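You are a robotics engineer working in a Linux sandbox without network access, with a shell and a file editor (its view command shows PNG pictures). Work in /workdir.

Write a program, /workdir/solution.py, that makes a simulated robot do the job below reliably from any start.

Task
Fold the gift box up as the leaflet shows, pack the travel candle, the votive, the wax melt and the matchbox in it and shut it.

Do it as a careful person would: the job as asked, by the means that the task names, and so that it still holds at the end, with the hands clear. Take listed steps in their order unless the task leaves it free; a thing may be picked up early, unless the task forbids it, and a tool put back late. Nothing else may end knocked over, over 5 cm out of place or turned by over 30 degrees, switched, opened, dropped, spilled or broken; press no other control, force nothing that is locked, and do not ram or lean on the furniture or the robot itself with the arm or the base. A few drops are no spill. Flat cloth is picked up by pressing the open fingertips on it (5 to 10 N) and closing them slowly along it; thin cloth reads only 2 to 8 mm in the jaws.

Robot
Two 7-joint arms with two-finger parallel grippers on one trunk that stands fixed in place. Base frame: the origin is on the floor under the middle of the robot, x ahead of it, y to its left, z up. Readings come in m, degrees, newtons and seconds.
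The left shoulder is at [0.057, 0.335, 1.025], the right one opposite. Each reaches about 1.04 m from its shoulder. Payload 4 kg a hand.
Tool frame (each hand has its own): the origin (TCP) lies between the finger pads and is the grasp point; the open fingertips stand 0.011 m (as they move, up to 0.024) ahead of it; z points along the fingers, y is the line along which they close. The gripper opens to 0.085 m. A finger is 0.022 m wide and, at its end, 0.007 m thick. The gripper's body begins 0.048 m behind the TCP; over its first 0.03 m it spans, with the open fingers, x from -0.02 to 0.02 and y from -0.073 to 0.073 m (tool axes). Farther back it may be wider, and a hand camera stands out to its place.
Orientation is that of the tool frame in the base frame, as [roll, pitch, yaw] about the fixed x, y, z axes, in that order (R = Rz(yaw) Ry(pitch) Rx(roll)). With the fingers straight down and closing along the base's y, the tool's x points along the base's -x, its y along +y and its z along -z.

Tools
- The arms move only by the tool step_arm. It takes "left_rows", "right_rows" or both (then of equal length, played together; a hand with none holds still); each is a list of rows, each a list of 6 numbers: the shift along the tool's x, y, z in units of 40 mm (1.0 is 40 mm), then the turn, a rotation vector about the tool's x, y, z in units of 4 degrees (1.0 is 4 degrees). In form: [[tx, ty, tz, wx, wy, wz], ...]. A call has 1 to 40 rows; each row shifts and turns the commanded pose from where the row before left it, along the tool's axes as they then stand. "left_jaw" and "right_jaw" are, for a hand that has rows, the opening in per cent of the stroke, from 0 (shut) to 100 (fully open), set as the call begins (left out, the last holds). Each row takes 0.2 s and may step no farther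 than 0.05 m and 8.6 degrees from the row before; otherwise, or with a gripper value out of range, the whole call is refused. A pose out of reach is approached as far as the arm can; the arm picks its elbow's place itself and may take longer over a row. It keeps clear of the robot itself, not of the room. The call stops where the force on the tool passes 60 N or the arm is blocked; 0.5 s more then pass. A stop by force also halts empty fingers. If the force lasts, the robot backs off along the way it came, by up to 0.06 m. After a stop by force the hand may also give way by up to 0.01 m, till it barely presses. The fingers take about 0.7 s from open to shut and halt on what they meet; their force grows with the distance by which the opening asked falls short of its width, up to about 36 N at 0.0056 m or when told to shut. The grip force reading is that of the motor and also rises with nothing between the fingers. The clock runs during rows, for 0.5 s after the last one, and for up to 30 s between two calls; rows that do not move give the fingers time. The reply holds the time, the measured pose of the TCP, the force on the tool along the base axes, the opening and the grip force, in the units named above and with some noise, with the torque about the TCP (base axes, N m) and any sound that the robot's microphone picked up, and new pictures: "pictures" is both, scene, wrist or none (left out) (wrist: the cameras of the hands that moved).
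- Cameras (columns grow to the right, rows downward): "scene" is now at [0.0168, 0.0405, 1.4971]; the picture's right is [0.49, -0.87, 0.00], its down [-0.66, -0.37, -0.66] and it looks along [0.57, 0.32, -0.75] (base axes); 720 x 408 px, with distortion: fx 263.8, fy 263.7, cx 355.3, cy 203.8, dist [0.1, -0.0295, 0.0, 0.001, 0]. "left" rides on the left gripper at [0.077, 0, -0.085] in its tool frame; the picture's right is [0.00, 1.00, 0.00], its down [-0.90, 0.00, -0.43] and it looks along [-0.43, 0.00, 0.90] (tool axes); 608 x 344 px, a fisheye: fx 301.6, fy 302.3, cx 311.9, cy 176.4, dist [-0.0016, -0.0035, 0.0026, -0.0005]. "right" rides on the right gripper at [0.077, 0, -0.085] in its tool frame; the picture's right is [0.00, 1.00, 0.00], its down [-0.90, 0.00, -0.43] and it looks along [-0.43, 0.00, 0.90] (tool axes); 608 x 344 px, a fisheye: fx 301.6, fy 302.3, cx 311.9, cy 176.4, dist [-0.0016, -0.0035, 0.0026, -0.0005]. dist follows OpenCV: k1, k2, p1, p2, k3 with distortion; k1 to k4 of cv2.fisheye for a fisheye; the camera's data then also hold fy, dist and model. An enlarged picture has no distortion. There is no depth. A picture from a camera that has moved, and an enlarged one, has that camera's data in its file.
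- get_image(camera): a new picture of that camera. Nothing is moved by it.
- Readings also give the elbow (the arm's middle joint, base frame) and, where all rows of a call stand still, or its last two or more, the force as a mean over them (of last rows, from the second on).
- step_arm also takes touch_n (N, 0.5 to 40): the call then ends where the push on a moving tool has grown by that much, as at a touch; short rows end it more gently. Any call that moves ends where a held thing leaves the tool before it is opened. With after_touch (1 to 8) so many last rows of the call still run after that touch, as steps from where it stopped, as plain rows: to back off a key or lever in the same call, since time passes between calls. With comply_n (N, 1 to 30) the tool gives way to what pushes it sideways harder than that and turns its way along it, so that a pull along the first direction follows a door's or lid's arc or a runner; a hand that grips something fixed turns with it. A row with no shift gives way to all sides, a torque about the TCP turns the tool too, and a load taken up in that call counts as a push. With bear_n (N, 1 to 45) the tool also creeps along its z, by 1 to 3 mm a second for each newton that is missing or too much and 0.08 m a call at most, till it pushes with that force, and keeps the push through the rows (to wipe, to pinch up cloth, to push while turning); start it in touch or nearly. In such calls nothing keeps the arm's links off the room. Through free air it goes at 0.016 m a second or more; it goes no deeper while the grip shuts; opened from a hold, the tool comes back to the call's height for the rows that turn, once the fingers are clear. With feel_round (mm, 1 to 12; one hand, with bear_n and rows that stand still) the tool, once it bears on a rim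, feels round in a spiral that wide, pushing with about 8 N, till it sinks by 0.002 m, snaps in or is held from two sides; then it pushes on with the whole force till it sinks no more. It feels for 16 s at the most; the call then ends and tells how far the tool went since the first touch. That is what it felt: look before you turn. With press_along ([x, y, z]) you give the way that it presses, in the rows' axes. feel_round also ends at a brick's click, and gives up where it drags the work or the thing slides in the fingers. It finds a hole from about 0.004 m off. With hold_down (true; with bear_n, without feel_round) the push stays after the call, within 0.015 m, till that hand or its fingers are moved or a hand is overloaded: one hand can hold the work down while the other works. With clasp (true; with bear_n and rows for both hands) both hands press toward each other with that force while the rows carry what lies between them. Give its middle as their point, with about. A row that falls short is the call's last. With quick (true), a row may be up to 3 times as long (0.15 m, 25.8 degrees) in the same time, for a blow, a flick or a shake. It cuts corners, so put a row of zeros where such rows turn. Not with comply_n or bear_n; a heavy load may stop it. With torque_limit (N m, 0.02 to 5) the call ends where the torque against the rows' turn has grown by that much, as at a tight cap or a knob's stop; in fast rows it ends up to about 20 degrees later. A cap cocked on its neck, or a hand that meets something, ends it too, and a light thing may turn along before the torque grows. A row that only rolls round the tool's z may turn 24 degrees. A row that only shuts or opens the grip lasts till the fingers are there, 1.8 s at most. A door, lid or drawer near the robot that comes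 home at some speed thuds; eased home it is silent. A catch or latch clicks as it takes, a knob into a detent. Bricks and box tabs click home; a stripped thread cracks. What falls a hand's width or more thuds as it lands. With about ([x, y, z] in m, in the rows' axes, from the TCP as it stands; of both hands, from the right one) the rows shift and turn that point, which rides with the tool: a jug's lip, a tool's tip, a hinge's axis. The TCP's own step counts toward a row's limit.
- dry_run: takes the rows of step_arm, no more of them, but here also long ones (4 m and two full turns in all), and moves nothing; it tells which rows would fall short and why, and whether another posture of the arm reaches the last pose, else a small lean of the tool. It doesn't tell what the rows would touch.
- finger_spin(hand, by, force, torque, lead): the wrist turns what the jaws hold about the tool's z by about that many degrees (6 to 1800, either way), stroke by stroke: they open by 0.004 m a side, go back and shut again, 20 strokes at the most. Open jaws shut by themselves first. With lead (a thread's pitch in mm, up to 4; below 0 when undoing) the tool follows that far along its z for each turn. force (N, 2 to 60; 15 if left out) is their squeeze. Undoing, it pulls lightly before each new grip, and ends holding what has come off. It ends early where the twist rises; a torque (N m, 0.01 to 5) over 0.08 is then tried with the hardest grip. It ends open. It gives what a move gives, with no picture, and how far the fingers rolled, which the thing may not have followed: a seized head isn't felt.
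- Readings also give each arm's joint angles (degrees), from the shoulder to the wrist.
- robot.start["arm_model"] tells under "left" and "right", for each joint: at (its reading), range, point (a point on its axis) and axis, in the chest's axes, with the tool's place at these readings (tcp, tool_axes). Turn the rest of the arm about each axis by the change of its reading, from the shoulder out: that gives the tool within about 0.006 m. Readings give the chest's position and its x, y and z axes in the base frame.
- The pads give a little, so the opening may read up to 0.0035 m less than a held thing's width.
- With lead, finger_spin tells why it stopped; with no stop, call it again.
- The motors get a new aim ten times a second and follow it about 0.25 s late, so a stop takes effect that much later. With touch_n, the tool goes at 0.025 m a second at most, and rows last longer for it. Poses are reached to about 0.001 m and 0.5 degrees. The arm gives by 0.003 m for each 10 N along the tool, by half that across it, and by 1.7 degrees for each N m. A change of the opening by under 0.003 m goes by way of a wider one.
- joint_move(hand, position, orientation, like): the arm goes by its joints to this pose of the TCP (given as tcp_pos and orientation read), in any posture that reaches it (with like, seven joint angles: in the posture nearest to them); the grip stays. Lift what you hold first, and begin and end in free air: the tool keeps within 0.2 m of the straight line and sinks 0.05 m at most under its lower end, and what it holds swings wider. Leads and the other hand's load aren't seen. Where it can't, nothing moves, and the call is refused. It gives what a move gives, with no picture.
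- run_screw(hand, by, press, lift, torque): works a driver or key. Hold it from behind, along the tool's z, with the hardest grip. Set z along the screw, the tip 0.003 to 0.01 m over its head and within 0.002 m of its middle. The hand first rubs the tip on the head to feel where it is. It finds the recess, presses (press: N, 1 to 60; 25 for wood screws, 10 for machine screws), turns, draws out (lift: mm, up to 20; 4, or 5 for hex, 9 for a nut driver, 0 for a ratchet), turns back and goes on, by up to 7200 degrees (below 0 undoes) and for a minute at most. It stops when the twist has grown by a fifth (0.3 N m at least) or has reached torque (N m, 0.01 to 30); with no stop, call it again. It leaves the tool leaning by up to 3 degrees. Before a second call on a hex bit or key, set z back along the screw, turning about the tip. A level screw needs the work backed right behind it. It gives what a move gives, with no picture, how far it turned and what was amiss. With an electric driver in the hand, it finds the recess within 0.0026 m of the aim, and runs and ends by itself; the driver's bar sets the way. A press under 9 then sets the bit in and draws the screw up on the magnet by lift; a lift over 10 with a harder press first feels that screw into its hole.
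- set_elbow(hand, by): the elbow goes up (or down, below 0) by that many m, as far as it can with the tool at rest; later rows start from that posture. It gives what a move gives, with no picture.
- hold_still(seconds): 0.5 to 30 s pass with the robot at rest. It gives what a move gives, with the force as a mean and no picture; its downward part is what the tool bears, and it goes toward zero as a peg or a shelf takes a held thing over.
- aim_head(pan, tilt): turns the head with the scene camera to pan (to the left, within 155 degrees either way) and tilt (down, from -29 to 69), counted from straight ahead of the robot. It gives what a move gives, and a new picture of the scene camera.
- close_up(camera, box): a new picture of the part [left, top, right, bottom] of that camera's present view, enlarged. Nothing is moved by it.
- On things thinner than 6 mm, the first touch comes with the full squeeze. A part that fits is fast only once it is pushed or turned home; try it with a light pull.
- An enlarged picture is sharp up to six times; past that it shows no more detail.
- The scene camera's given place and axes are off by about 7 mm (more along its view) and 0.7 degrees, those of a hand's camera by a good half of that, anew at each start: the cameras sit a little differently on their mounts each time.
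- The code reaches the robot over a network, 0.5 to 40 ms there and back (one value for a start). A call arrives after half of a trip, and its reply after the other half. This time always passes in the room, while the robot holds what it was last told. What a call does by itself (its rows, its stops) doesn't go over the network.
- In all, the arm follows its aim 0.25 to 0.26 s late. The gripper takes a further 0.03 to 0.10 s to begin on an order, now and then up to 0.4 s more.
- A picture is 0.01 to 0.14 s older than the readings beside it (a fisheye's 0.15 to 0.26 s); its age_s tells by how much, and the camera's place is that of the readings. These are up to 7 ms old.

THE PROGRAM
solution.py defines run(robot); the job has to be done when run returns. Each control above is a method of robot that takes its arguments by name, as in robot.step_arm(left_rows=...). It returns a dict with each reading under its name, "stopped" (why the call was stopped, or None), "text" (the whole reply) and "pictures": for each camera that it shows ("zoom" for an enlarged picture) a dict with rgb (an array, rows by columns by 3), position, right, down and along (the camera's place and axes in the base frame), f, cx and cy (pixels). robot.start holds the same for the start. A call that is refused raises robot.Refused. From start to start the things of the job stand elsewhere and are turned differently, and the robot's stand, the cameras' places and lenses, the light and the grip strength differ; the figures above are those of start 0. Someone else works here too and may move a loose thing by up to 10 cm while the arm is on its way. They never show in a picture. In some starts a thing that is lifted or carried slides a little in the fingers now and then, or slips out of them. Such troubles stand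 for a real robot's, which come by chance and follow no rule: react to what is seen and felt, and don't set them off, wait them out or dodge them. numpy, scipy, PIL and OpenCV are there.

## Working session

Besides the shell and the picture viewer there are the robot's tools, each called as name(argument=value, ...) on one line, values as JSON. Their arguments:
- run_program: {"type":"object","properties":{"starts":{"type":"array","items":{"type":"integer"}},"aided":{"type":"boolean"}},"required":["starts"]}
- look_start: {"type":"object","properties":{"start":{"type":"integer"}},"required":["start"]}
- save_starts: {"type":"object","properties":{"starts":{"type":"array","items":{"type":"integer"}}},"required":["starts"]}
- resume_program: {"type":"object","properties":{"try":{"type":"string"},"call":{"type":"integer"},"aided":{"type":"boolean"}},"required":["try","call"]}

Start 0 reads:
time: 0.0
left_tcp_pos: [0.5265, 0.2716, 0.9815]
left_orientation: [-180.0, 0.0, 180.0]
left_wrist_force: [0.2, 0.0, 0.2]
left_moment: [0.0, 0.02, -0.03]
left_gripper_width: 0.0853
left_gripper_force: 0.1
left_joint angles: [-29.7, 40.9, -67.0, 85.1, 37.9, 79.1, 140.6]
left_elbow: [0.2918, 0.4723, 1.3454]
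right_tcp_pos: [0.4489, -0.0997, 1.051]
right_orientation: [-180.0, 0.0, 180.0]
right_wrist_force: [0.1, 0.7, -0.1]
right_moment: [-0.02, -0.03, -0.04]
right_gripper_width: 0.0853
right_gripper_force: 0.0
right_joint angles: [9.2, 23.2, -32.4, 80.2, 12.4, 80.1, 138.4]
right_elbow: [0.2219, -0.3123, 1.4154]
chest position: [0.0002, 0.0, 1.0248]
chest axes: [[1.0, 0.0, 0.0], [0.0, 1.0, 0.0], [0.0, 0.0, 1.0]]
head pan, tilt: [29.1, 49.0]
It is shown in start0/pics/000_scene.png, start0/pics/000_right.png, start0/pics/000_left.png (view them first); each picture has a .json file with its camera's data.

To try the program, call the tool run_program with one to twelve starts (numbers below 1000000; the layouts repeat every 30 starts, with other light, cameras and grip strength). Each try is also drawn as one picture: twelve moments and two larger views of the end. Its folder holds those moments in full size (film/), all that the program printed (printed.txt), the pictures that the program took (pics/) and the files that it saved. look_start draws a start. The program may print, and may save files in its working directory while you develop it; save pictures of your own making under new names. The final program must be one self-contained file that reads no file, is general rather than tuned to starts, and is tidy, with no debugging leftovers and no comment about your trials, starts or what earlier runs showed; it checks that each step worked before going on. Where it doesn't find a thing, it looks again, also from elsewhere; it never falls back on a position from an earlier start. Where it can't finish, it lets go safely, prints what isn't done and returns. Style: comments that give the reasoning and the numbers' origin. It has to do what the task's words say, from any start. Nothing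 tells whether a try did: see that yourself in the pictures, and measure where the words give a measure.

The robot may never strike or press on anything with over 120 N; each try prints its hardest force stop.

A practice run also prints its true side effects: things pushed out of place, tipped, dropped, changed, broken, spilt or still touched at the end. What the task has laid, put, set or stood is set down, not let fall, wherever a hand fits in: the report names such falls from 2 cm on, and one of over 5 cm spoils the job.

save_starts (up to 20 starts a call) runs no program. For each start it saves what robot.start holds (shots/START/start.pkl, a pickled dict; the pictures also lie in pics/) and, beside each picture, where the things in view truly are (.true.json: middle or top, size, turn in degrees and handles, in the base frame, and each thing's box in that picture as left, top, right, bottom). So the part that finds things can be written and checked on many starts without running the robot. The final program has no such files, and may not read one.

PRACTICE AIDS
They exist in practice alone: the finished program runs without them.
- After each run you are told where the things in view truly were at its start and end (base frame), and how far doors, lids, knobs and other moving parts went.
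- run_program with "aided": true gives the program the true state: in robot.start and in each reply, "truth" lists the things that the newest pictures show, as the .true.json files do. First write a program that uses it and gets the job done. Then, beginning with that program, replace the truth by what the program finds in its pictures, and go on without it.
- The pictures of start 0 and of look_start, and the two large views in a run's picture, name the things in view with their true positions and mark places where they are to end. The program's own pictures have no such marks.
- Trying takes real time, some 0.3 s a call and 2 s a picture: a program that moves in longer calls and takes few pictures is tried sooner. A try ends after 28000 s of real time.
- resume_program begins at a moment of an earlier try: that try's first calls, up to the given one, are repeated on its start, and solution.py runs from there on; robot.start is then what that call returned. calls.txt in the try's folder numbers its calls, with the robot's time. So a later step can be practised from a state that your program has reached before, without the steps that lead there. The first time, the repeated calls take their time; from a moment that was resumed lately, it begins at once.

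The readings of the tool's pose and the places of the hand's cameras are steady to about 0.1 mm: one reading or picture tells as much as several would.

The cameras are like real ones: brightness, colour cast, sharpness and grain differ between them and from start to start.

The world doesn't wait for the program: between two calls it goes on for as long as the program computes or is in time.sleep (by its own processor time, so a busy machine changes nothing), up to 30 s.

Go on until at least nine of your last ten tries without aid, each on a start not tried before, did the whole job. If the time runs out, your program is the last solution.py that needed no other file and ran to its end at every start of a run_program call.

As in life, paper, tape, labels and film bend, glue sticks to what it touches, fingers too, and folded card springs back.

```bash
cd /workdir; ls -laR . | head -50; cat start0/pics/*.json; nproc; free -g; python3 -c "import numpy, scipy, cv2, PIL; print(numpy.__version__, scipy.__version__, cv2.__version__, PIL.__version__)"
```

```text
.:
total 16
drwxr-xr-x  4 agent agent 4096 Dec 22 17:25 .
drwxr-xr-x 22 root  root  4096 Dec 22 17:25 ..
drwxr-xr-x  2 agent agent 4096 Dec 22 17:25 pics
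drwxr-xr-x  3 agent agent 4096 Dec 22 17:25 start0

./pics:
total 8
drwxr-xr-x 2 agent agent 4096 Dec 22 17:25 .
drwxr-xr-x 4 agent agent 4096 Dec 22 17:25 ..

./start0:
total 12
drwxr-xr-x 3 agent agent 4096 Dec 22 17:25 .
drwxr-xr-x 4 agent agent 4096 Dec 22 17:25 ..
drwxr-xr-x 2 agent agent 4096 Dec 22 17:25 pics

./start0/pics:
total 936
drwxr-xr-x 2 agent agent   4096 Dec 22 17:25 .
drwxr-xr-x 3 agent agent   4096 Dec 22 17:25 ..
-rw-r--r-- 1 agent agent    271 Jan  1  1970 000_left.json
-rw-r--r-- 1 agent agent 288863 Jan  1  1970 000_left.png
-rw-r--r-- 1 agent agent    274 Jan  1  1970 000_right.json
-rw-r--r-- 1 agent agent 271830 Jan  1  1970 000_right.png
-rw-r--r-- 1 agent agent    268 Jan  1  1970 000_scene.json
-rw-r--r-- 1 agent agent 369804 Jan  1  1970 000_scene.png
{"position": [0.4492, 0.2698, 1.0669], "right": [0.0004, 1.0, 0.0009], "down": [0.9024, -0.0007, 0.431], "along": [0.431, 0.0007, -0.9024], "f": 301.6, "cx": 311.9, "cy": 176.4, "fy": 302.3, "dist": [-0.0016, -0.0035, 0.0026, -0.0005], "model": "fisheye", "age_s": 0.234}{"position": [0.3718, -0.0982, 1.1356], "right": [0.0001, 1.0, 0.0008], "down": [0.9026, -0.0006, 0.4305], "along": [0.4305, 0.0008, -0.9026], "f": 301.6, "cx": 311.9, "cy": 176.4, "fy": 302.3, "dist": [-0.0016, -0.0035, 0.0026, -0.0005], "model": "fisheye", "age_s": 0.199}{"position": [0.0168, 0.0405, 1.4971], "right": [0.4858, -0.8741, 0.0], "down": [-0.6593, -0.3664, -0.6566], "along": [0.5739, 0.319, -0.7543], "f": 263.8, "cx": 355.3, "cy": 203.8, "fy": 263.7, "dist": [0.1, -0.0295, 0.0, 0.001, 0], "model": "radial", "age_s": 0.128}2
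               total        used        free      shared  buff/cache   available
Mem:               3           0           3           0           0           3
Swap:              0           0           0
2.3.5 1.16.1 4.12.0 12.3.0
```

View /workdir/start0/pics/000_scene.png

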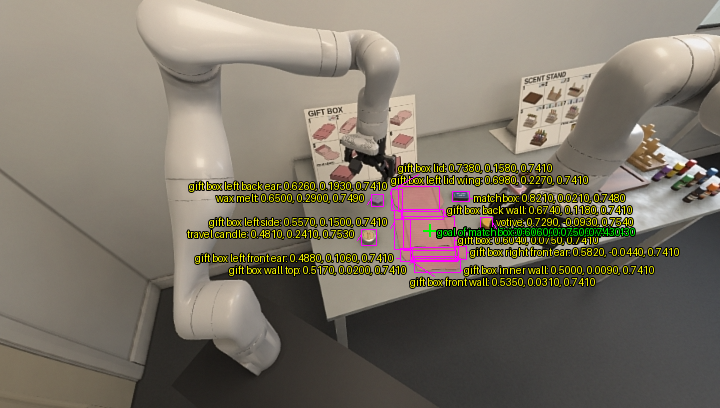

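View /workdir/start0/pics/000_left.png

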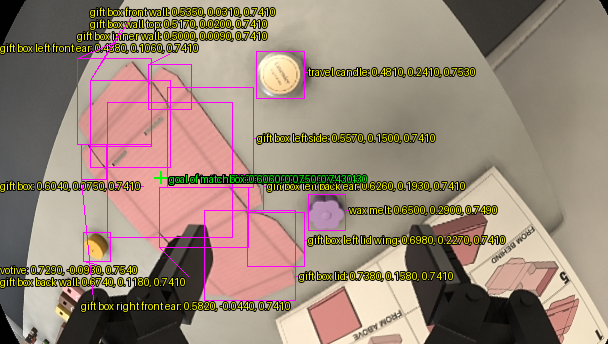

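View /workdir/start0/pics/000_right.png

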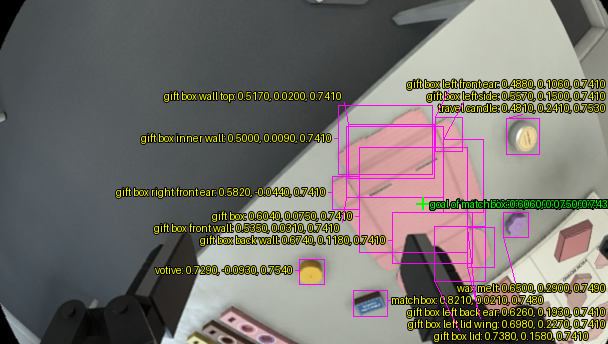

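save_starts(starts=[0,1,2,3,4,5,6,7,8,9,10,11,12,13,14,15,16,17,18,19])

```text
shots/0: start.pkl, pics/000_scene.true.json, pics/000_right.true.json, pics/000_left.true.json
shots/1: start.pkl, pics/000_scene.true.json, pics/000_right.true.json, pics/000_left.true.json
shots/2: start.pkl, pics/000_scene.true.json, pics/000_right.true.json, pics/000_left.true.json
shots/3: start.pkl, pics/000_scene.true.json, pics/000_right.true.json, pics/000_left.true.json
shots/4: start.pkl, pics/000_scene.true.json, pics/000_right.true.json, pics/000_left.true.json
shots/5: start.pkl, pics/000_scene.true.json, pics/000_right.true.json, pics/000_left.true.json
shots/6: start.pkl, pics/000_scene.true.json, pics/000_right.true.json, pics/000_left.true.json
shots/7: start.pkl, pics/000_scene.true.json, pics/000_right.true.json, pics/000_left.true.json
shots/8: start.pkl, pics/000_scene.true.json, pics/000_right.true.json, pics/000_left.true.json
shots/9: start.pkl, pics/000_scene.true.json, pics/000_right.true.json, pics/000_left.true.json
shots/10: start.pkl, pics/000_scene.true.json, pics/000_right.true.json, pics/000_left.true.json
shots/11: start.pkl, pics/000_scene.true.json, pics/000_right.true.json, pics/000_left.true.json
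shots/12: start.pkl, pics/000_scene.true.json, pics/000_right.true.json, pics/000_left.true.json
shots/13: start.pkl, pics/000_scene.true.json, pics/000_right.true.json, pics/000_left.true.json
shots/14: start.pkl, pics/000_scene.true.json, pics/000_right.true.json, pics/000_left.true.json
shots/15: start.pkl, pics/000_scene.true.json, pics/000_right.true.json, pics/000_left.true.json
shots/16: start.pkl, pics/000_scene.true.json, pics/000_right.true.json, pics/000_left.true.json
shots/17: start.pkl, pics/000_scene.true.json, pics/000_right.true.json, pics/000_left.true.json
shots/18: start.pkl, pics/000_scene.true.json, pics/000_right.true.json, pics/000_left.true.json
shots/19: start.pkl, pics/000_scene.true.json, pics/000_right.true.json, pics/000_left.true.json
```

```bash
cd /workdir; ls -R shots/0; python3 -c "
import json,pickle
d=json.load(open('shots/0/pics/000_scene.true.json'))
for t in (d if isinstance(d,list) else d.items()): print(t)
s=pickle.load(open('shots/0/start.pkl','rb'))
for k,v in s.items():
    if k=='pictures':
        for c,p in v.items(): print(c,{a:(b if a!='rgb' else b.shape) for a,b in p.items()})
    else: print(k,v)
"
```

```text
shots/0:
pics
start.pkl

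shots/0/pics:
000_left.json
000_left.png
000_left.true.json
000_right.json
000_right.png
000_right.true.json
000_scene.json
000_scene.png
000_scene.true.json
('time_s', 0.0)
('things', [{'name': 'gift box', 'centre': [0.604, 0.075, 0.741], 'size': [0.143, 0.128, 0.003], 'yaw': -58.0, 'tilt': 0, 'foot_top_z': [0.74, 0.743], 'box': [403, 216, 454, 250]}, {'name': 'travel candle', 'centre': [0.481, 0.241, 0.753], 'size': [0.048, 0.048, 0.026], 'yaw': 29.0, 'tilt': 0, 'foot_top_z': [0.74, 0.766], 'box': [361, 229, 376, 245]}, {'name': 'gift box inside', 'top': [0.606, 0.075, 0.743], 'size': [0.116, 0.091], 'yaw': -58.0}, {'name': 'votive', 'centre': [0.729, -0.093, 0.754], 'size': [0.041, 0.041, 0.028], 'yaw': 173.0, 'tilt': 0, 'foot_top_z': [0.74, 0.768], 'box': [480, 217, 492, 230]}, {'name': 'wax melt', 'centre': [0.65, 0.29, 0.749], 'size': [0.046, 0.042, 0.018], 'yaw': 33.0, 'tilt': 0, 'foot_top_z': [0.74, 0.758], 'box': [371, 194, 383, 206]}, {'name': 'matchbox', 'centre': [0.821, 0.021, 0.748], 'size': [0.053, 0.036, 0.017], 'yaw': 115.0, 'tilt': 0, 'foot_top_z': [0.74, 0.757], 'box': [452, 191, 469, 201]}, {'name': 'gift box left side', 'centre': [0.557, 0.15, 0.741], 'moves': 'turns', 'axis': [0.85, 0.53, 0.0], 'pivot': [0.566, 0.135, 0.741], 'now': 0.0, 'shut_open': [90.0, 0.0], 'box': [394, 219, 410, 249]}, {'name': 'gift box left back ear', 'centre': [0.626, 0.193, 0.741], 'handles': [[0.642, 0.194, 0.741]], 'moves': 'turns', 'axis': [0.53, -0.85, 0.0], 'pivot': [0.608, 0.183, 0.741], 'now': 0.0, 'shut_open': [90.0, 0.0], 'box': [394, 210, 402, 219]}, {'name': 'gift box left front ear', 'centre': [0.488, 0.106, 0.741], 'handles': [[0.478, 0.092, 0.741]], 'moves': 'turns', 'axis': [-0.53, 0.85, 0.0], 'pivot': [0.505, 0.119, 0.741], 'now': 0.0, 'shut_open': [90.0,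 0.0], 'box': [400, 248, 412, 261]}, {'name': 'gift box left lid wing', 'centre': [0.698, 0.227, 0.741], 'handles': [[0.701, 0.236, 0.741]], 'moves': 'turns', 'axis': [0.85, 0.53, 0.0], 'pivot': [0.703, 0.215, 0.741], 'now': 0.0, 'shut_open': [90.0, 0.0], 'box': [391, 189, 402, 210]}, {'name': 'gift box back wall', 'centre': [0.674, 0.118, 0.741], 'moves': 'turns', 'axis': [0.53, -0.85, 0.0], 'pivot': [0.659, 0.109, 0.741], 'now': -0.0, 'shut_open': [90.0, 0.0], 'box': [401, 209, 443, 219]}, {'name': 'gift box inner wall', 'centre': [0.5, 0.009, 0.741], 'handles': [[0.492, 0.005, 0.741]], 'moves': 'turns', 'axis': [-0.53, 0.85, 0.0], 'pivot': [0.514, 0.018, 0.741], 'now': 0.0, 'shut_open': [90.0, 0.0], 'box': [414, 258, 460, 272]}, {'name': 'gift box wall top', 'centre': [0.517, 0.02, 0.741], 'moves': 'turns', 'axis': [-0.53, 0.85, 0.0], 'pivot': [0.52, 0.022, 0.741], 'now': 0.0, 'shut_open': [90.0, 0.0], 'box': [413, 256, 457, 261]}, {'name': 'gift box lid', 'centre': [0.738, 0.158, 0.741], 'moves': 'turns', 'axis': [0.53, -0.85, 0.0], 'pivot': [0.688, 0.127, 0.741], 'now': -0.0, 'shut_open': [90.0, 0.0], 'box': [398, 186, 439, 211]}, {'name': 'gift box front wall', 'centre': [0.535, 0.031, 0.741], 'moves': 'turns', 'axis': [-0.53, 0.85, 0.0], 'pivot': [0.55, 0.041, 0.741], 'now': -0.0, 'shut_open': [90.0, 0.0], 'box': [410, 247, 458, 260]}, {'name': 'gift box right front ear', 'centre': [0.582, -0.044, 0.741], 'handles': [[0.566, -0.049, 0.741]], 'moves': 'turns', 'axis': [-0.53, 0.85, 0.0], 'pivot': [0.6, -0.034, 0.741], 'now': 0.0, 'shut_open': [90.0, 0.0], 'box': [455, 246, 466, 259]}])
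stopped None
text time: 0.0
left_tcp_pos: [0.5265, 0.2716, 0.9815]
left_orientation: [-180.0, 0.0, 180.0]
left_wrist_force: [0.2, 0.0, 0.2]
left_moment: [0.0, 0.02, -0.03]
left_gripper_width: 0.0853
left_gripper_force: 0.1
left_joint angles: [-29.7, 40.9, -67.0, 85.1, 37.9, 79.1, 140.6]
left_elbow: [0.2918, 0.4723, 1.3454]
right_tcp_pos: [0.4489, -0.0997, 1.051]
right_orientation: [-180.0, 0.0, 180.0]
right_wrist_force: [0.1, 0.7, -0.1]
right_moment: [-0.02, -0.03, -0.04]
right_gripper_width: 0.0853
right_gripper_force: 0.0
right_joint angles: [9.2, 23.2, -32.4, 80.2, 12.4, 80.1, 138.4]
right_elbow: [0.2219, -0.3123, 1.4154]
chest position: [0.0002, 0.0, 1.0248]
chest axes: [[1.0, 0.0, 0.0], [0.0, 1.0, 0.0], [0.0, 0.0, 1.0]]
head pan, tilt: [29.1, 49.0]
time 0.0
left_tcp_pos [0.5265, 0.2716, 0.9815]
left_orientation [-180.0, 0.0, 180.0]
left_wrist_force [0.2, 0.0, 0.2]
left_moment [0.0, 0.02, -0.03]
left_gripper_width 0.0853
left_gripper_force 0.1
left_joint angles [-29.7, 40.9, -67.0, 85.1, 37.9, 79.1, 140.6]
left_elbow [0.2918, 0.4723, 1.3454]
right_tcp_pos [0.4489, -0.0997, 1.051]
right_orientation [-180.0, 0.0, 180.0]
right_wrist_force [0.1, 0.7, -0.1]
right_moment [-0.02, -0.03, -0.04]
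right_gripper_width 0.0853
right_gripper_force 0.0
right_joint angles [9.2, 23.2, -32.4, 80.2, 12.4, 80.1, 138.4]
right_elbow [0.2219, -0.3123, 1.4154]
chest position [0.0002, 0.0, 1.0248]
chest axes [[1.0, 0.0, 0.0], [0.0, 1.0, 0.0], [0.0, 0.0, 1.0]]
head pan, tilt [29.1, 49.0]
scene {'position': array([0.0168, 0.0405, 1.4971]), 'right': array([ 0.4858, -0.8741,  0.    ]), 'down': array([-0.6593, -0.3664, -0.6566]), 'along': array([ 0.5739,  0.319 , -0.7543]), 'f': 263.8, 'cx': 355.3, 'cy': 203.8, 'fy': 263.7, 'dist': array([ 0.1   , -0.0295,  0.    ,  0.001 ,  0.    ]), 'model': 'radial', 'age_s': 0.128, 'rgb': (408, 720, 3)}
right {'position': array([ 0.3718, -0.0982,  1.1356]), 'right': array([1.e-04, 1.e+00, 8.e-04]), 'down': array([ 9.026e-01, -6.000e-04,  4.305e-01]), 'along': array([ 4.305e-01,  8.000e-04, -9.026e-01]), 'f': 301.6, 'cx': 311.9, 'cy': 176.4, 'fy': 302.3, 'dist': array([-0.0016, -0.0035,  0.0026, -0.0005]), 'model': 'fisheye', 'age_s': 0.199, 'rgb': (344, 608, 3)}
left {'position': array([0.4492, 0.2698, 1.0669]), 'right': array([4.e-04, 1.e+00, 9.e-04]), 'down': array([ 9.024e-01, -7.000e-04,  4.310e-01]), 'along': array([ 4.310e-01,  7.000e-04, -9.024e-01]), 'f': 301.6, 'cx': 311.9, 'cy': 176.4, 'fy': 302.3, 'dist': array([-0.0016, -0.0035,  0.0026, -0.0005]), 'model': 'fisheye', 'age_s': 0.234, 'rgb': (344, 608, 3)}
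arm_model {'left': {'at': [-29.69, 40.87, -67.04, 85.08, 37.88, 79.08, 140.56], 'range': [[-175.0, 175.0], [-126.0, 126.0], [-175.0, 175.0], [2.0, 145.0], [-175.0, 175.0], [-117.0, 117.0], [-175.0, 175.0]], 'point': [[0.06, 0.33, -0.1284], [0.0573, 0.3347, 0.0], [0.1738, 0.4084, 0.1591], [0.2908, 0.4722, 0.322], [0.4462, 0.3379, 0.2864], [0.5264, 0.2717, 0.2663], [0.5264, 0.2716, 0.0988]], 'axis': [[0.0, 0.0, -1.0], [-0.4952, 0.8688, 0.0], [0.5685, 0.3241, 0.7561], [0.4117, 0.6836, -0.6026], [0.7584, -0.6237, -0.1894], [0.6352, 0.7723, 0.0004], [0.0003, 0.0003, -1.0]], 'slides': [False, False, False, False, False, False, False], 'tcp': [0.5264, 0.2716, -0.0432], 'tool_axes': [[-1.0, 0.0, -0.0003], [0.0, 1.0, 0.0003], [0.0003, 0.0003, -1.0]]}, 'right': {'at': [9.18, 23.19, -32.42, 80.23, 12.37, 80.11, 138.38], 'range': [[-175.0, 175.0], [-126.0, 126.0], [-175.0, 175.0], [2.0, 145.0], [-175.0, 175.0], [-117.0, 117.0], [-175.0, 175.0]], 'point': [[0.06, -0.33, -0.1284], [0.0609, -0.3353, 0.0], [0.1437, -0.3284, 0.1934], [0.2215, -0.3104, 0.3881], [0.3711, -0.1692, 0.3537], [0.449, -0.0998, 0.3355], [0.4489, -0.0996, 0.1681]], 'axis': [[0.0, 0.0, 1.0], [-0.1595, 0.9872, 0.0], [-0.3888, -0.0628, -0.9192], [-0.6211, 0.7547, 0.2112], [-0.7366, -0.6542, 0.1716], [-0.6641, 0.7477, 0.0001], [0.0, -0.0001, 1.0]], 'slides': [False, False, False, False, False, False, False], 'tcp': [0.4489, -0.0996, 0.026], 'tool_axes': [[-1.0, 0.0001, 0.0], [0.0001, 1.0, 0.0001], [0.0, 0.0001, -1.0]]}}
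```

save_starts(starts=[20,21,22,23,24,25,26,27,28,29])

```text
shots/20: start.pkl, pics/000_scene.true.json, pics/000_right.true.json, pics/000_left.true.json
shots/21: start.pkl, pics/000_scene.true.json, pics/000_right.true.json, pics/000_left.true.json
shots/22: start.pkl, pics/000_scene.true.json, pics/000_right.true.json, pics/000_left.true.json
shots/23: start.pkl, pics/000_scene.true.json, pics/000_right.true.json, pics/000_left.true.json
shots/24: start.pkl, pics/000_scene.true.json, pics/000_right.true.json, pics/000_left.true.json
shots/25: start.pkl, pics/000_scene.true.json, pics/000_right.true.json, pics/000_left.true.json
shots/26: start.pkl, pics/000_scene.true.json, pics/000_right.true.json, pics/000_left.true.json
shots/27: start.pkl, pics/000_scene.true.json, pics/000_right.true.json, pics/000_left.true.json
shots/28: start.pkl, pics/000_scene.true.json, pics/000_right.true.json, pics/000_left.true.json
shots/29: start.pkl, pics/000_scene.true.json, pics/000_right.true.json, pics/000_left.true.json
```

```bash
cd /workdir; python3 -c "
import json,pickle
import numpy as np
for i in range(30):
    T={}
    for c in ['scene','left','right']:
        d=json.load(open(f'shots/{i}/pics/000_{c}.true.json'))
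        for t in d['things']: T[t['name']]=t
    s=pickle.load(open(f'shots/{i}/start.pkl','rb'))
    b=T.get('gift box')
    print(i,'box',b['centre'],b['size'],b['yaw'],T['gift box inside']['size'], 'L',s['left_tcp_pos'],'R',s['right_tcp_pos'], s['head pan, tilt'], s['chest position'])
    y=np.radians(b['yaw']); R=np.array([[np.cos(y),-np.sin(y)],[np.sin(y),np.cos(y)]])
    for n in T:
        if not n.startswith('gift'): print('     ',n,np.round(R.T@(np.array(T[n]['centre'][:2])-b['centre'][:2]),3),T[n]['size'],round(T[n]['yaw']-b['yaw']), T[n]['centre'])
"
python3 -c "
from PIL import Image
ims=[Image.open(f'/workdir/shots/{i}/pics/000_scene.png') for i in range(6)]
W=Image.new('RGB',(1440,408*3))
for i,m in enumerate(ims): W.paste(m,(720*(i%2),408*(i//2)))
W.save('/workdir/pics/m.png')
"
```

```text
0 box [0.604, 0.075, 0.741] [0.143, 0.128, 0.003] -58.0 [0.116, 0.091] L [0.5265, 0.2716, 0.9815] R [0.4489, -0.0997, 1.051] [29.1, 49.0] [0.0002, 0.0, 1.0248]
      travel candle [-0.206 -0.016] [0.048, 0.048, 0.026] 87 [0.481, 0.241, 0.753]
      votive [0.209 0.017] [0.041, 0.041, 0.028] 231 [0.729, -0.093, 0.754]
      wax melt [-0.158  0.153] [0.046, 0.042, 0.018] 91 [0.65, 0.29, 0.749]
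      matchbox [0.161 0.155] [0.053, 0.036, 0.017] 173 [0.821, 0.021, 0.748]
1 box [0.456, -0.012, 0.741] [0.143, 0.128, 0.003] -96.0 [0.116, 0.091] L [0.4374, 0.142, 1.0558] R [0.4392, -0.1365, 1.0714] [-0.8, 60.6] [-0.0, 0.0001, 1.0249]
      travel candle [-0.305 -0.075] [0.048, 0.048, 0.026] 128 [0.413, 0.299, 0.753]
      votive [ 0.161 -0.064] [0.041, 0.041, 0.028] 46 [0.376, -0.165, 0.754]
      wax melt [-0.187  0.028] [0.046, 0.042, 0.018] 127 [0.503, 0.171, 0.749]
      matchbox [ 0.24  -0.006] [0.053, 0.036, 0.017] 67 [0.425, -0.25, 0.748]
2 box [0.598, -0.002, 0.741] [0.143, 0.128, 0.003] -43.0 [0.116, 0.091] L [0.4802, 0.2544, 0.9925] R [0.4953, -0.2239, 1.0544] [5.5, 55.3] [0.0, 0.0, 1.0247]
      travel candle [-0.317  0.051] [0.048, 0.048, 0.026] -5 [0.401, 0.251, 0.753]
      votive [ 0.163 -0.055] [0.041, 0.041, 0.028] -107 [0.68, -0.153, 0.754]
      wax melt [-0.167  0.07 ] [0.046, 0.042, 0.018] 119 [0.523, 0.163, 0.749]
      matchbox [ 0.293 -0.093] [0.053, 0.036, 0.017] -29 [0.749, -0.27, 0.748]
3 box [0.428, -0.037, 0.741] [0.143, 0.128, 0.003] -131.0 [0.116, 0.091] L [0.4269, 0.1707, 1.0759] R [0.4223, -0.1821, 1.0723] [6.2, 57.6] [0.0001, -0.0001, 1.0249]
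      travel candle [-0.218 -0.26 ] [0.048, 0.048, 0.026] 152 [0.375, 0.298, 0.753]
      votive [0.153 0.175] [0.041, 0.041, 0.028] -30 [0.46, -0.267, 0.754]
      wax melt [-0.227  0.095] [0.046, 0.042, 0.018] 135 [0.649, 0.072, 0.749]
      matchbox [0.069 0.306] [0.053, 0.036, 0.017] 34 [0.614, -0.29, 0.748]
4 box [0.598, -0.028, 0.741] [0.143, 0.128, 0.003] -53.0 [0.116, 0.091] L [0.4864, 0.2427, 0.9937] R [0.4922, -0.2309, 1.0093] [7.1, 52.6] [-0.0001, 0.0002, 1.0249]
      travel candle [-0.137 -0.099] [0.048, 0.048, 0.026] 76 [0.436, 0.022, 0.753]
      votive [0.159 0.184] [0.041, 0.041, 0.028] -32 [0.841, -0.044, 0.754]
      wax melt [-0.287  0.15 ] [0.046, 0.042, 0.018] 217 [0.545, 0.292, 0.749]
      matchbox [0.304 0.023] [0.053, 0.036, 0.017] 34 [0.799, -0.257, 0.748]
5 box [0.408, -0.076, 0.741] [0.143, 0.128, 0.003] -73.0 [0.116, 0.091] L [0.5017, 0.2088, 0.9942] R [0.4992, -0.2147, 1.0154] [-7.0, 67.9] [-0.0002, 0.0002, 1.0248]
      travel candle [-0.342  0.152] [0.048, 0.048, 0.026] 75 [0.453, 0.295, 0.753]
      votive [0.176 0.034] [0.041, 0.041, 0.028] 41 [0.492, -0.234, 0.754]
      wax melt [-0.254  0.322] [0.046, 0.042, 0.018] 229 [0.642, 0.261, 0.749]
      matchbox [ 0.188 -0.09 ] [0.053, 0.036, 0.017] 58 [0.377, -0.282, 0.748]
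6 box [0.545, 0.231, 0.741] [0.143, 0.128, 0.003] 154.0 [0.116, 0.091] L [0.4977, 0.4054, 1.0287] R [0.4521, -0.0834, 1.0372] [3.7, 55.3] [0.0, 0.0001, 1.0247]
      travel candle [0.176 0.064] [0.048, 0.048, 0.026] -27 [0.359, 0.25, 0.753]
      votive [-0.199  0.228] [0.041, 0.041, 0.028] -221 [0.624, -0.061, 0.754]
      wax melt [0.114 0.12 ] [0.046, 0.042, 0.018] -110 [0.39, 0.173, 0.749]
      matchbox [-0.378  0.158] [0.053, 0.036, 0.017] -310 [0.815, -0.077, 0.748]
7 box [0.468, -0.328, 0.741] [0.143, 0.128, 0.003] -123.0 [0.116, 0.091] L [0.3737, -0.0444, 1.0734] R [0.3438, -0.5113, 1.0752] [-24.4, 55.8] [0.0001, -0.0001, 1.0247]
      travel candle [-0.228 -0.159] [0.048, 0.048, 0.026] 182 [0.459, -0.05, 0.753]
      votive [0.147 0.074] [0.041, 0.041, 0.028] 186 [0.45, -0.491, 0.754]
      wax melt [-0.159 -0.036] [0.046, 0.042, 0.018] 239 [0.524, -0.175, 0.749]
      matchbox [0.241 0.2  ] [0.053, 0.036, 0.017] 16 [0.505, -0.639, 0.748]
8 box [0.602, 0.063, 0.741] [0.143, 0.128, 0.003] -62.0 [0.116, 0.091] L [0.5161, 0.3561, 1.0212] R [0.5256, -0.1373, 1.0269] [12.5, 52.3] [-0.0, 0.0, 1.0248]
      travel candle [-0.179 -0.169] [0.048, 0.048, 0.026] 127 [0.369, 0.142, 0.753]
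      votive [0.244 0.256] [0.041, 0.041, 0.028] 237 [0.942, -0.032, 0.754]
      wax melt [-0.277  0.049] [0.046, 0.042, 0.018] 75 [0.515, 0.331, 0.749]
      matchbox [0.241 0.044] [0.053, 0.036, 0.017] -4 [0.754, -0.129, 0.748]
9 box [0.622, 0.015, 0.741] [0.143, 0.128, 0.003] 149.0 [0.116, 0.091] L [0.5166, 0.1689, 0.9785] R [0.5091, -0.1897, 1.0083] [-21.3, 49.1] [-0.0002, 0.0, 1.0247]
      travel candle [0.168 0.009] [0.048, 0.048, 0.026] -321 [0.474, 0.094, 0.753]
      votive [-0.243  0.183] [0.041, 0.041, 0.028] -273 [0.736, -0.267, 0.754]
      wax melt [0.24  0.074] [0.046, 0.042, 0.018] -138 [0.378, 0.075, 0.749]
      matchbox [-0.191 -0.113] [0.053, 0.036, 0.017] -282 [0.844, 0.014, 0.748]
10 box [0.659, -0.017, 0.741] [0.143, 0.128, 0.003] -8.0 [0.116, 0.091] L [0.5224, 0.2906, 0.9915] R [0.5164, -0.1698, 0.9835] [7.9, 48.5] [-0.0001, -0.0002, 1.0249]
      travel candle [-0.222  0.225] [0.048, 0.048, 0.026] 50 [0.471, 0.237, 0.753]
      votive [ 0.237 -0.031] [0.041, 0.041, 0.028] 122 [0.889, -0.081, 0.754]
      wax melt [-0.178  0.075] [0.046, 0.042, 0.018] -149 [0.493, 0.082, 0.749]
      matchbox [0.277 0.064] [0.053, 0.036, 0.017] -55 [0.942, 0.008, 0.748]
11 box [0.418, -0.035, 0.741] [0.143, 0.128, 0.003] -117.0 [0.116, 0.091] L [0.5228, 0.1482, 0.976] R [0.5032, -0.2049, 1.0156] [4.9, 60.3] [0.0001, -0.0001, 1.0249]
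      travel candle [-0.354 -0.051] [0.048, 0.048, 0.026] 152 [0.533, 0.304, 0.753]
      votive [0.216 0.275] [0.041, 0.041, 0.028] 0 [0.565, -0.352, 0.754]
      wax melt [-0.177  0.03 ] [0.046, 0.042, 0.018] 13 [0.525, 0.109, 0.749]
      matchbox [0.2  0.03] [0.053, 0.036, 0.017] 195 [0.354, -0.227, 0.748]
12 box [0.518, -0.535, 0.741] [0.143, 0.128, 0.003] 82.0 [0.116, 0.091] L [0.3731, -0.0477, 1.0009] R [0.508, -0.555, 1.0049] [-23.3, 42.8] [-0.0001, 0.0001, 1.0248]
      travel candle [0.282 0.043] [0.048, 0.048, 0.026] 6 [0.515, -0.25, 0.753]
      votive [-0.202 -0.194] [0.041, 0.041, 0.028] 5 [0.682, -0.762, 0.754]
      wax melt [0.189 0.072] [0.046, 0.042, 0.018] 42 [0.473, -0.338, 0.749]
      matchbox [-0.228  0.026] [0.053, 0.036, 0.017] -249 [0.461, -0.757, 0.748]
13 box [0.61, 0.173, 0.741] [0.143, 0.128, 0.003] -41.0 [0.116, 0.091] L [0.4544, 0.2987, 1.0656] R [0.3756, -0.0166, 1.0689] [22.2, 52.3] [-0.0001, -0.0001, 1.0248]
      travel candle [-0.252 -0.061] [0.048, 0.048, 0.026] 201 [0.38, 0.292, 0.753]
      votive [ 0.251 -0.006] [0.041, 0.041, 0.028] -121 [0.796, 0.004, 0.754]
      wax melt [-0.165 -0.066] [0.046, 0.042, 0.018] -23 [0.442, 0.231, 0.749]
      matchbox [0.203 0.116] [0.053, 0.036, 0.017] 151 [0.839, 0.127, 0.748]
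14 box [0.588, -0.02, 0.741] [0.143, 0.128, 0.003] -30.0 [0.116, 0.091] L [0.497, 0.2197, 1.044] R [0.4831, -0.2498, 0.9954] [-1.1, 51.0] [-0.0002, -0.0001, 1.0249]
      travel candle [-0.165  0.025] [0.048, 0.048, 0.026] 48 [0.457, 0.084, 0.753]
      votive [ 0.185 -0.049] [0.041, 0.041, 0.028] 149 [0.724, -0.155, 0.754]
      wax melt [-0.172  0.132] [0.046, 0.042, 0.018] -98 [0.505, 0.18, 0.749]
      matchbox [0.287 0.075] [0.053, 0.036, 0.017] -136 [0.874, -0.099, 0.748]
15 box [0.452, -0.317, 0.741] [0.143, 0.128, 0.003] 89.0 [0.116, 0.091] L [0.375, -0.0297, 1.0348] R [0.418, -0.5139, 1.0827] [-48.5, 48.5] [-0.0, 0.0, 1.0248]
      travel candle [-0.186  0.029] [0.048, 0.048, 0.026] 11 [0.42, -0.502, 0.753]
      votive [-0.267 -0.136] [0.041, 0.041, 0.028] -220 [0.583, -0.586, 0.754]
      wax melt [0.171 0.043] [0.046, 0.042, 0.018] -147 [0.412, -0.145, 0.749]
      matchbox [-0.251  0.108] [0.053, 0.036, 0.017] -76 [0.34, -0.566, 0.748]
16 box [0.456, -0.417, 0.741] [0.143, 0.128, 0.003] 96.0 [0.116, 0.091] L [0.4551, -0.0662, 1.0681] R [0.3552, -0.509, 1.0107] [-37.5, 58.1] [0.0, -0.0001, 1.0248]
      travel candle [ 0.33  -0.055] [0.048, 0.048, 0.026] -236 [0.476, -0.083, 0.753]
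      votive [-0.252  0.052] [0.041, 0.041, 0.028] -274 [0.431, -0.673, 0.754]
      wax melt [ 0.168 -0.073] [0.046, 0.042, 0.018] -89 [0.511, -0.242, 0.749]
      matchbox [-0.202 -0.032] [0.053, 0.036, 0.017] 38 [0.509, -0.615, 0.748]
17 box [0.409, 0.017, 0.741] [0.143, 0.128, 0.003] -69.0 [0.116, 0.091] L [0.5103, 0.1867, 1.0138] R [0.4784, -0.2574, 1.0126] [12.3, 64.4] [-0.0001, -0.0001, 1.025]
      travel candle [-0.17   0.065] [0.048, 0.048, 0.026] -10 [0.409, 0.199, 0.753]
      votive [ 0.148 -0.177] [0.041, 0.041, 0.028] 203 [0.297, -0.184, 0.754]
      wax melt [-0.187 -0.021] [0.046, 0.042, 0.018] 174 [0.322, 0.184, 0.749]
      matchbox [ 0.249 -0.055] [0.053, 0.036, 0.017] 60 [0.447, -0.235, 0.748]
      heart note shelf [ 0.39  -0.129] [0.22, 0.044, 0.016] 69 [0.428, -0.393, 0.748]
18 box [0.624, 0.099, 0.741] [0.143, 0.128, 0.003] -28.0 [0.116, 0.091] L [0.4855, 0.3969, 1.0546] R [0.5268, -0.1333, 1.0002] [10.6, 48.9] [0.0, 0.0001, 1.0247]
      travel candle [-0.144  0.219] [0.048, 0.048, 0.026] -128 [0.6, 0.36, 0.753]
      votive [0.179 0.016] [0.041, 0.041, 0.028] -63 [0.789, 0.029, 0.754]
      wax melt [-0.181  0.055] [0.046, 0.042, 0.018] -51 [0.49, 0.232, 0.749]
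      matchbox [0.233 0.128] [0.053, 0.036, 0.017] 49 [0.89, 0.102, 0.748]
19 box [0.644, 0.057, 0.741] [0.143, 0.128, 0.003] 103.0 [0.116, 0.091] L [0.4636, 0.2837, 1.0224] R [0.452, -0.084, 1.0553] [11.8, 51.7] [-0.0001, 0.0001, 1.0249]
      travel candle [0.186 0.213] [0.048, 0.048, 0.026] -5 [0.395, 0.19, 0.753]
      votive [-0.251 -0.066] [0.041, 0.041, 0.028] -171 [0.765, -0.173, 0.754]
      wax melt [0.265 0.088] [0.046, 0.042, 0.018] -278 [0.499, 0.295, 0.749]
      matchbox [-0.055 -0.286] [0.053, 0.036, 0.017] -7 [0.935, 0.068, 0.748]
20 box [0.454, -0.021, 0.741] [0.143, 0.128, 0.003] -104.0 [0.116, 0.091] L [0.4938, 0.2276, 1.0081] R [0.5081, -0.1926, 1.0401] [17.4, 67.6] [0.0, 0.0003, 1.0248]
      travel candle [-0.17   0.061] [0.048, 0.048, 0.026] 205 [0.554, 0.129, 0.753]
      votive [0.199 0.021] [0.041, 0.041, 0.028] 87 [0.426, -0.219, 0.754]
      wax melt [-0.231 -0.135] [0.046, 0.042, 0.018] 88 [0.379, 0.236, 0.749]
      matchbox [0.168 0.199] [0.053, 0.036, 0.017] 45 [0.606, -0.232, 0.748]
21 box [0.409, 0.006, 0.741] [0.143, 0.128, 0.003] -106.0 [0.116, 0.091] L [0.4326, 0.1555, 1.0738] R [0.5143, -0.1752, 1.0106] [17.1, 67.9] [0.0, -0.0, 1.0247]
      travel candle [-0.294 -0.078] [0.048, 0.048, 0.026] 8 [0.415, 0.31, 0.753]
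      votive [ 0.176 -0.043] [0.041, 0.041, 0.028] -45 [0.319, -0.151, 0.754]
      wax melt [-0.178  0.114] [0.046, 0.042, 0.018] 72 [0.568, 0.146, 0.749]
      matchbox [0.238 0.154] [0.053, 0.036, 0.017] 175 [0.492, -0.265, 0.748]
      leaflet [-0.     0.364] [0.42, 0.193, 0.265] 19 [0.759, -0.094, 0.873]
22 box [0.616, -0.135, 0.741] [0.143, 0.128, 0.003] -19.0 [0.116, 0.091] L [0.5316, 0.1131, 1.0179] R [0.4517, -0.3019, 1.0296] [1.0, 52.7] [-0.0, -0.0, 1.0249]
      travel candle [-0.183  0.038] [0.048, 0.048, 0.026] 174 [0.455, -0.039, 0.753]
      votive [0.265 0.038] [0.041, 0.041, 0.028] 165 [0.879, -0.185, 0.754]
      wax melt [-0.183  0.225] [0.046, 0.042, 0.018] -64 [0.516, 0.137, 0.749]
      matchbox [ 0.304 -0.092] [0.053, 0.036, 0.017] 24 [0.873, -0.321, 0.748]
23 box [0.573, 0.002, 0.741] [0.143, 0.128, 0.003] -54.0 [0.116, 0.091] L [0.4293, 0.1648, 1.0781] R [0.5245, -0.1419, 1.0098] [10.3, 52.6] [0.0003, 0.0, 1.0249]
      travel candle [-0.223  0.018] [0.048, 0.048, 0.026] 117 [0.457, 0.193, 0.753]
      votive [0.176 0.031] [0.041, 0.041, 0.028] 191 [0.701, -0.122, 0.754]
      wax melt [-0.207  0.157] [0.046, 0.042, 0.018] -118 [0.578, 0.262, 0.749]
      matchbox [0.266 0.136] [0.053, 0.036, 0.017] -96 [0.839, -0.133, 0.748]
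24 box [0.493, -0.399, 0.741] [0.143, 0.128, 0.003] 70.0 [0.116, 0.091] L [0.3731, -0.0495, 1.0264] R [0.3429, -0.5099, 1.0063] [-33.4, 52.7] [-0.0, 0.0, 1.0249]
      travel candle [0.27  0.143] [0.048, 0.048, 0.026] -4 [0.451, -0.096, 0.753]
      votive [-0.236  0.038] [0.041, 0.041, 0.028] -9 [0.377, -0.608, 0.754]
      wax melt [ 0.225 -0.064] [0.046, 0.042, 0.018] 0 [0.63, -0.209, 0.749]
      matchbox [-0.152 -0.145] [0.053, 0.036, 0.017] -143 [0.577, -0.591, 0.748]
25 box [0.524, 0.028, 0.741] [0.143, 0.128, 0.003] -124.0 [0.116, 0.091] L [0.4801, 0.2545, 1.0791] R [0.4456, -0.1125, 1.0547] [13.2, 53.5] [-0.0002, -0.0001, 1.0248]
      travel candle [-0.184 -0.056] [0.048, 0.048, 0.026] -54 [0.581, 0.212, 0.753]
      votive [-0.089  0.315] [0.041, 0.041, 0.028] -37 [0.835, -0.075, 0.754]
      wax melt [-0.284 -0.07 ] [0.046, 0.042, 0.018] 252 [0.625, 0.303, 0.749]
      matchbox [-0.213  0.141] [0.053, 0.036, 0.017] -6 [0.76, 0.126, 0.748]
26 box [0.375, -0.012, 0.741] [0.143, 0.128, 0.003] -99.0 [0.116, 0.091] L [0.516, 0.2557, 0.9826] R [0.5075, -0.194, 1.0437] [8.8, 61.3] [0.0, -0.0001, 1.0248]
      travel candle [-0.263 -0.11 ] [0.048, 0.048, 0.026] 226 [0.308, 0.265, 0.753]
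      votive [0.142 0.247] [0.041, 0.041, 0.028] 163 [0.597, -0.191, 0.754]
      wax melt [-0.269  0.06 ] [0.046, 0.042, 0.018] 217 [0.476, 0.244, 0.749]
      matchbox [0.209 0.018] [0.053, 0.036, 0.017] 253 [0.36, -0.221, 0.748]
27 box [0.46, -0.287, 0.741] [0.143, 0.128, 0.003] -98.0 [0.116, 0.091] L [0.3733, -0.0477, 0.9737] R [0.4578, -0.5121, 1.0398] [-30.6, 57.2] [0.0001, 0.0001, 1.0247]
      travel candle [-0.162  0.013] [0.048, 0.048, 0.026] 157 [0.495, -0.128, 0.753]
      votive [0.275 0.037] [0.041, 0.041, 0.028] -40 [0.458, -0.564, 0.754]
      wax melt [-0.146 -0.135] [0.046, 0.042, 0.018] 194 [0.347, -0.124, 0.749]
      matchbox [0.355 0.004] [0.053, 0.036, 0.017] 238 [0.415, -0.639, 0.748]
28 box [0.418, -0.055, 0.741] [0.143, 0.128, 0.003] -82.0 [0.116, 0.091] L [0.4944, 0.2258, 1.0341] R [0.4269, -0.1714, 1.059] [-5.6, 57.9] [0.0001, 0.0001, 1.0249]
      travel candle [-0.309  0.13 ] [0.048, 0.048, 0.026] 39 [0.504, 0.269, 0.753]
      votive [0.204 0.119] [0.041, 0.041, 0.028] 233 [0.564, -0.24, 0.754]
      wax melt [-0.171  0.063] [0.046, 0.042, 0.018] 126 [0.457, 0.123, 0.749]
      matchbox [0.193 0.039] [0.053, 0.036, 0.017] 223 [0.484, -0.241, 0.748]
29 box [0.44, -0.395, 0.741] [0.143, 0.128, 0.003] -83.0 [0.116, 0.091] L [0.3743, -0.0362, 1.0752] R [0.5003, -0.5619, 0.9838] [-55.5, 55.0] [-0.0001, -0.0001, 1.0248]
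      travel candle [-0.223  0.034] [0.048, 0.048, 0.026] 44 [0.447, -0.169, 0.753]
      votive [0.304 0.057] [0.041, 0.041, 0.028] 216 [0.534, -0.69, 0.754]
      wax melt [-0.279 -0.088] [0.046, 0.042, 0.018] 212 [0.319, -0.129, 0.749]
      matchbox [ 0.193 -0.071] [0.053, 0.036, 0.017] -87 [0.393, -0.595, 0.748]
      heart note shelf [ 0.4   -0.011] [0.22, 0.044, 0.016] 83 [0.478, -0.793, 0.748]
```

View /workdir/pics/m.png

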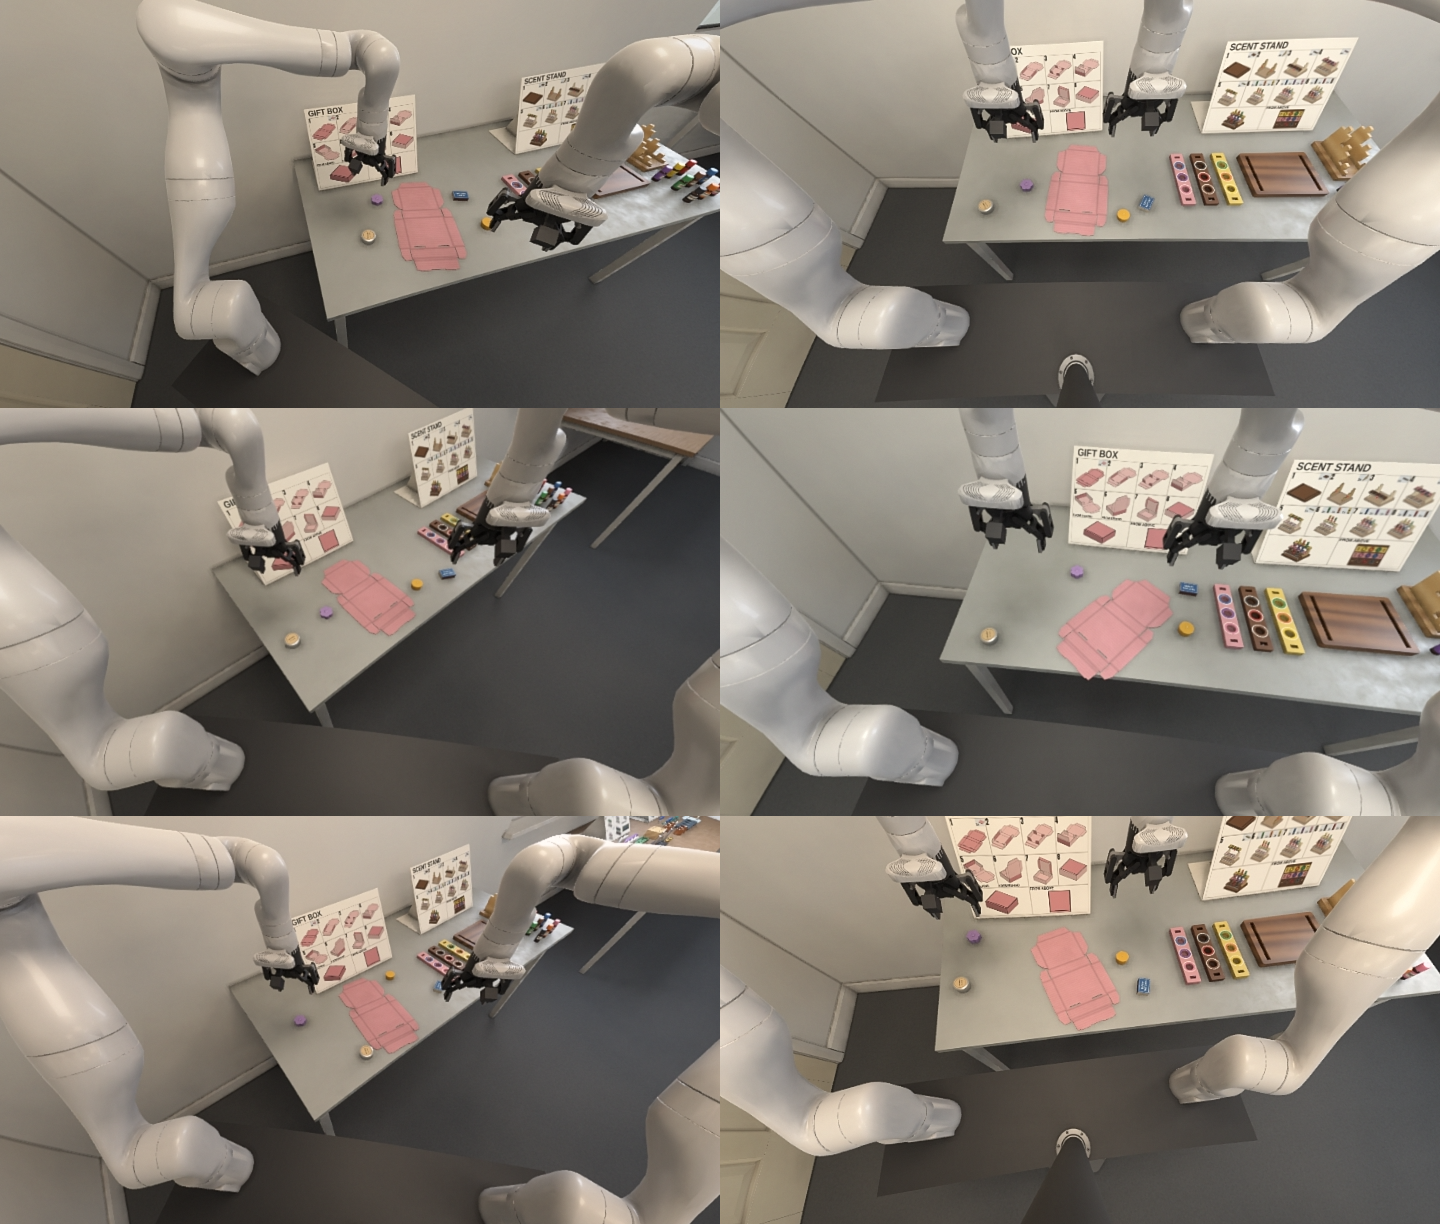

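```bash
cd /workdir; python3 -c "
from PIL import Image, ImageDraw
for k,rng in enumerate([range(6,18),range(18,30)]):
    W=Image.new('RGB',(1800,340*4))
    for j,i in enumerate(rng):
        m=Image.open(f'/workdir/shots/{i}/pics/000_scene.png').resize((600,340))
        ImageDraw.Draw(m).text((5,5),str(i),fill='red')
        W.paste(m,(600*(j%3),340*(j//3)))
    W.save(f'/workdir/pics/m{k}.png')
"
cat > solution.py <<'E'
import numpy as np
def run(robot):
    r = robot.close_up(camera="scene", box=[345,30,505,150])
    r = robot.close_up(camera="scene", box=[345,50,425,110])
    r = robot.close_up(camera="scene", box=[420,50,500,110])
    r = robot.close_up(camera="scene", box=[320,160,480,280])
    print(r['text'])
    print({k:v for k,v in r['pictures']['zoom'].items() if k!='rgb'}, r['pictures']['zoom']['rgb'].shape)
E
```

```text
(no output)
```

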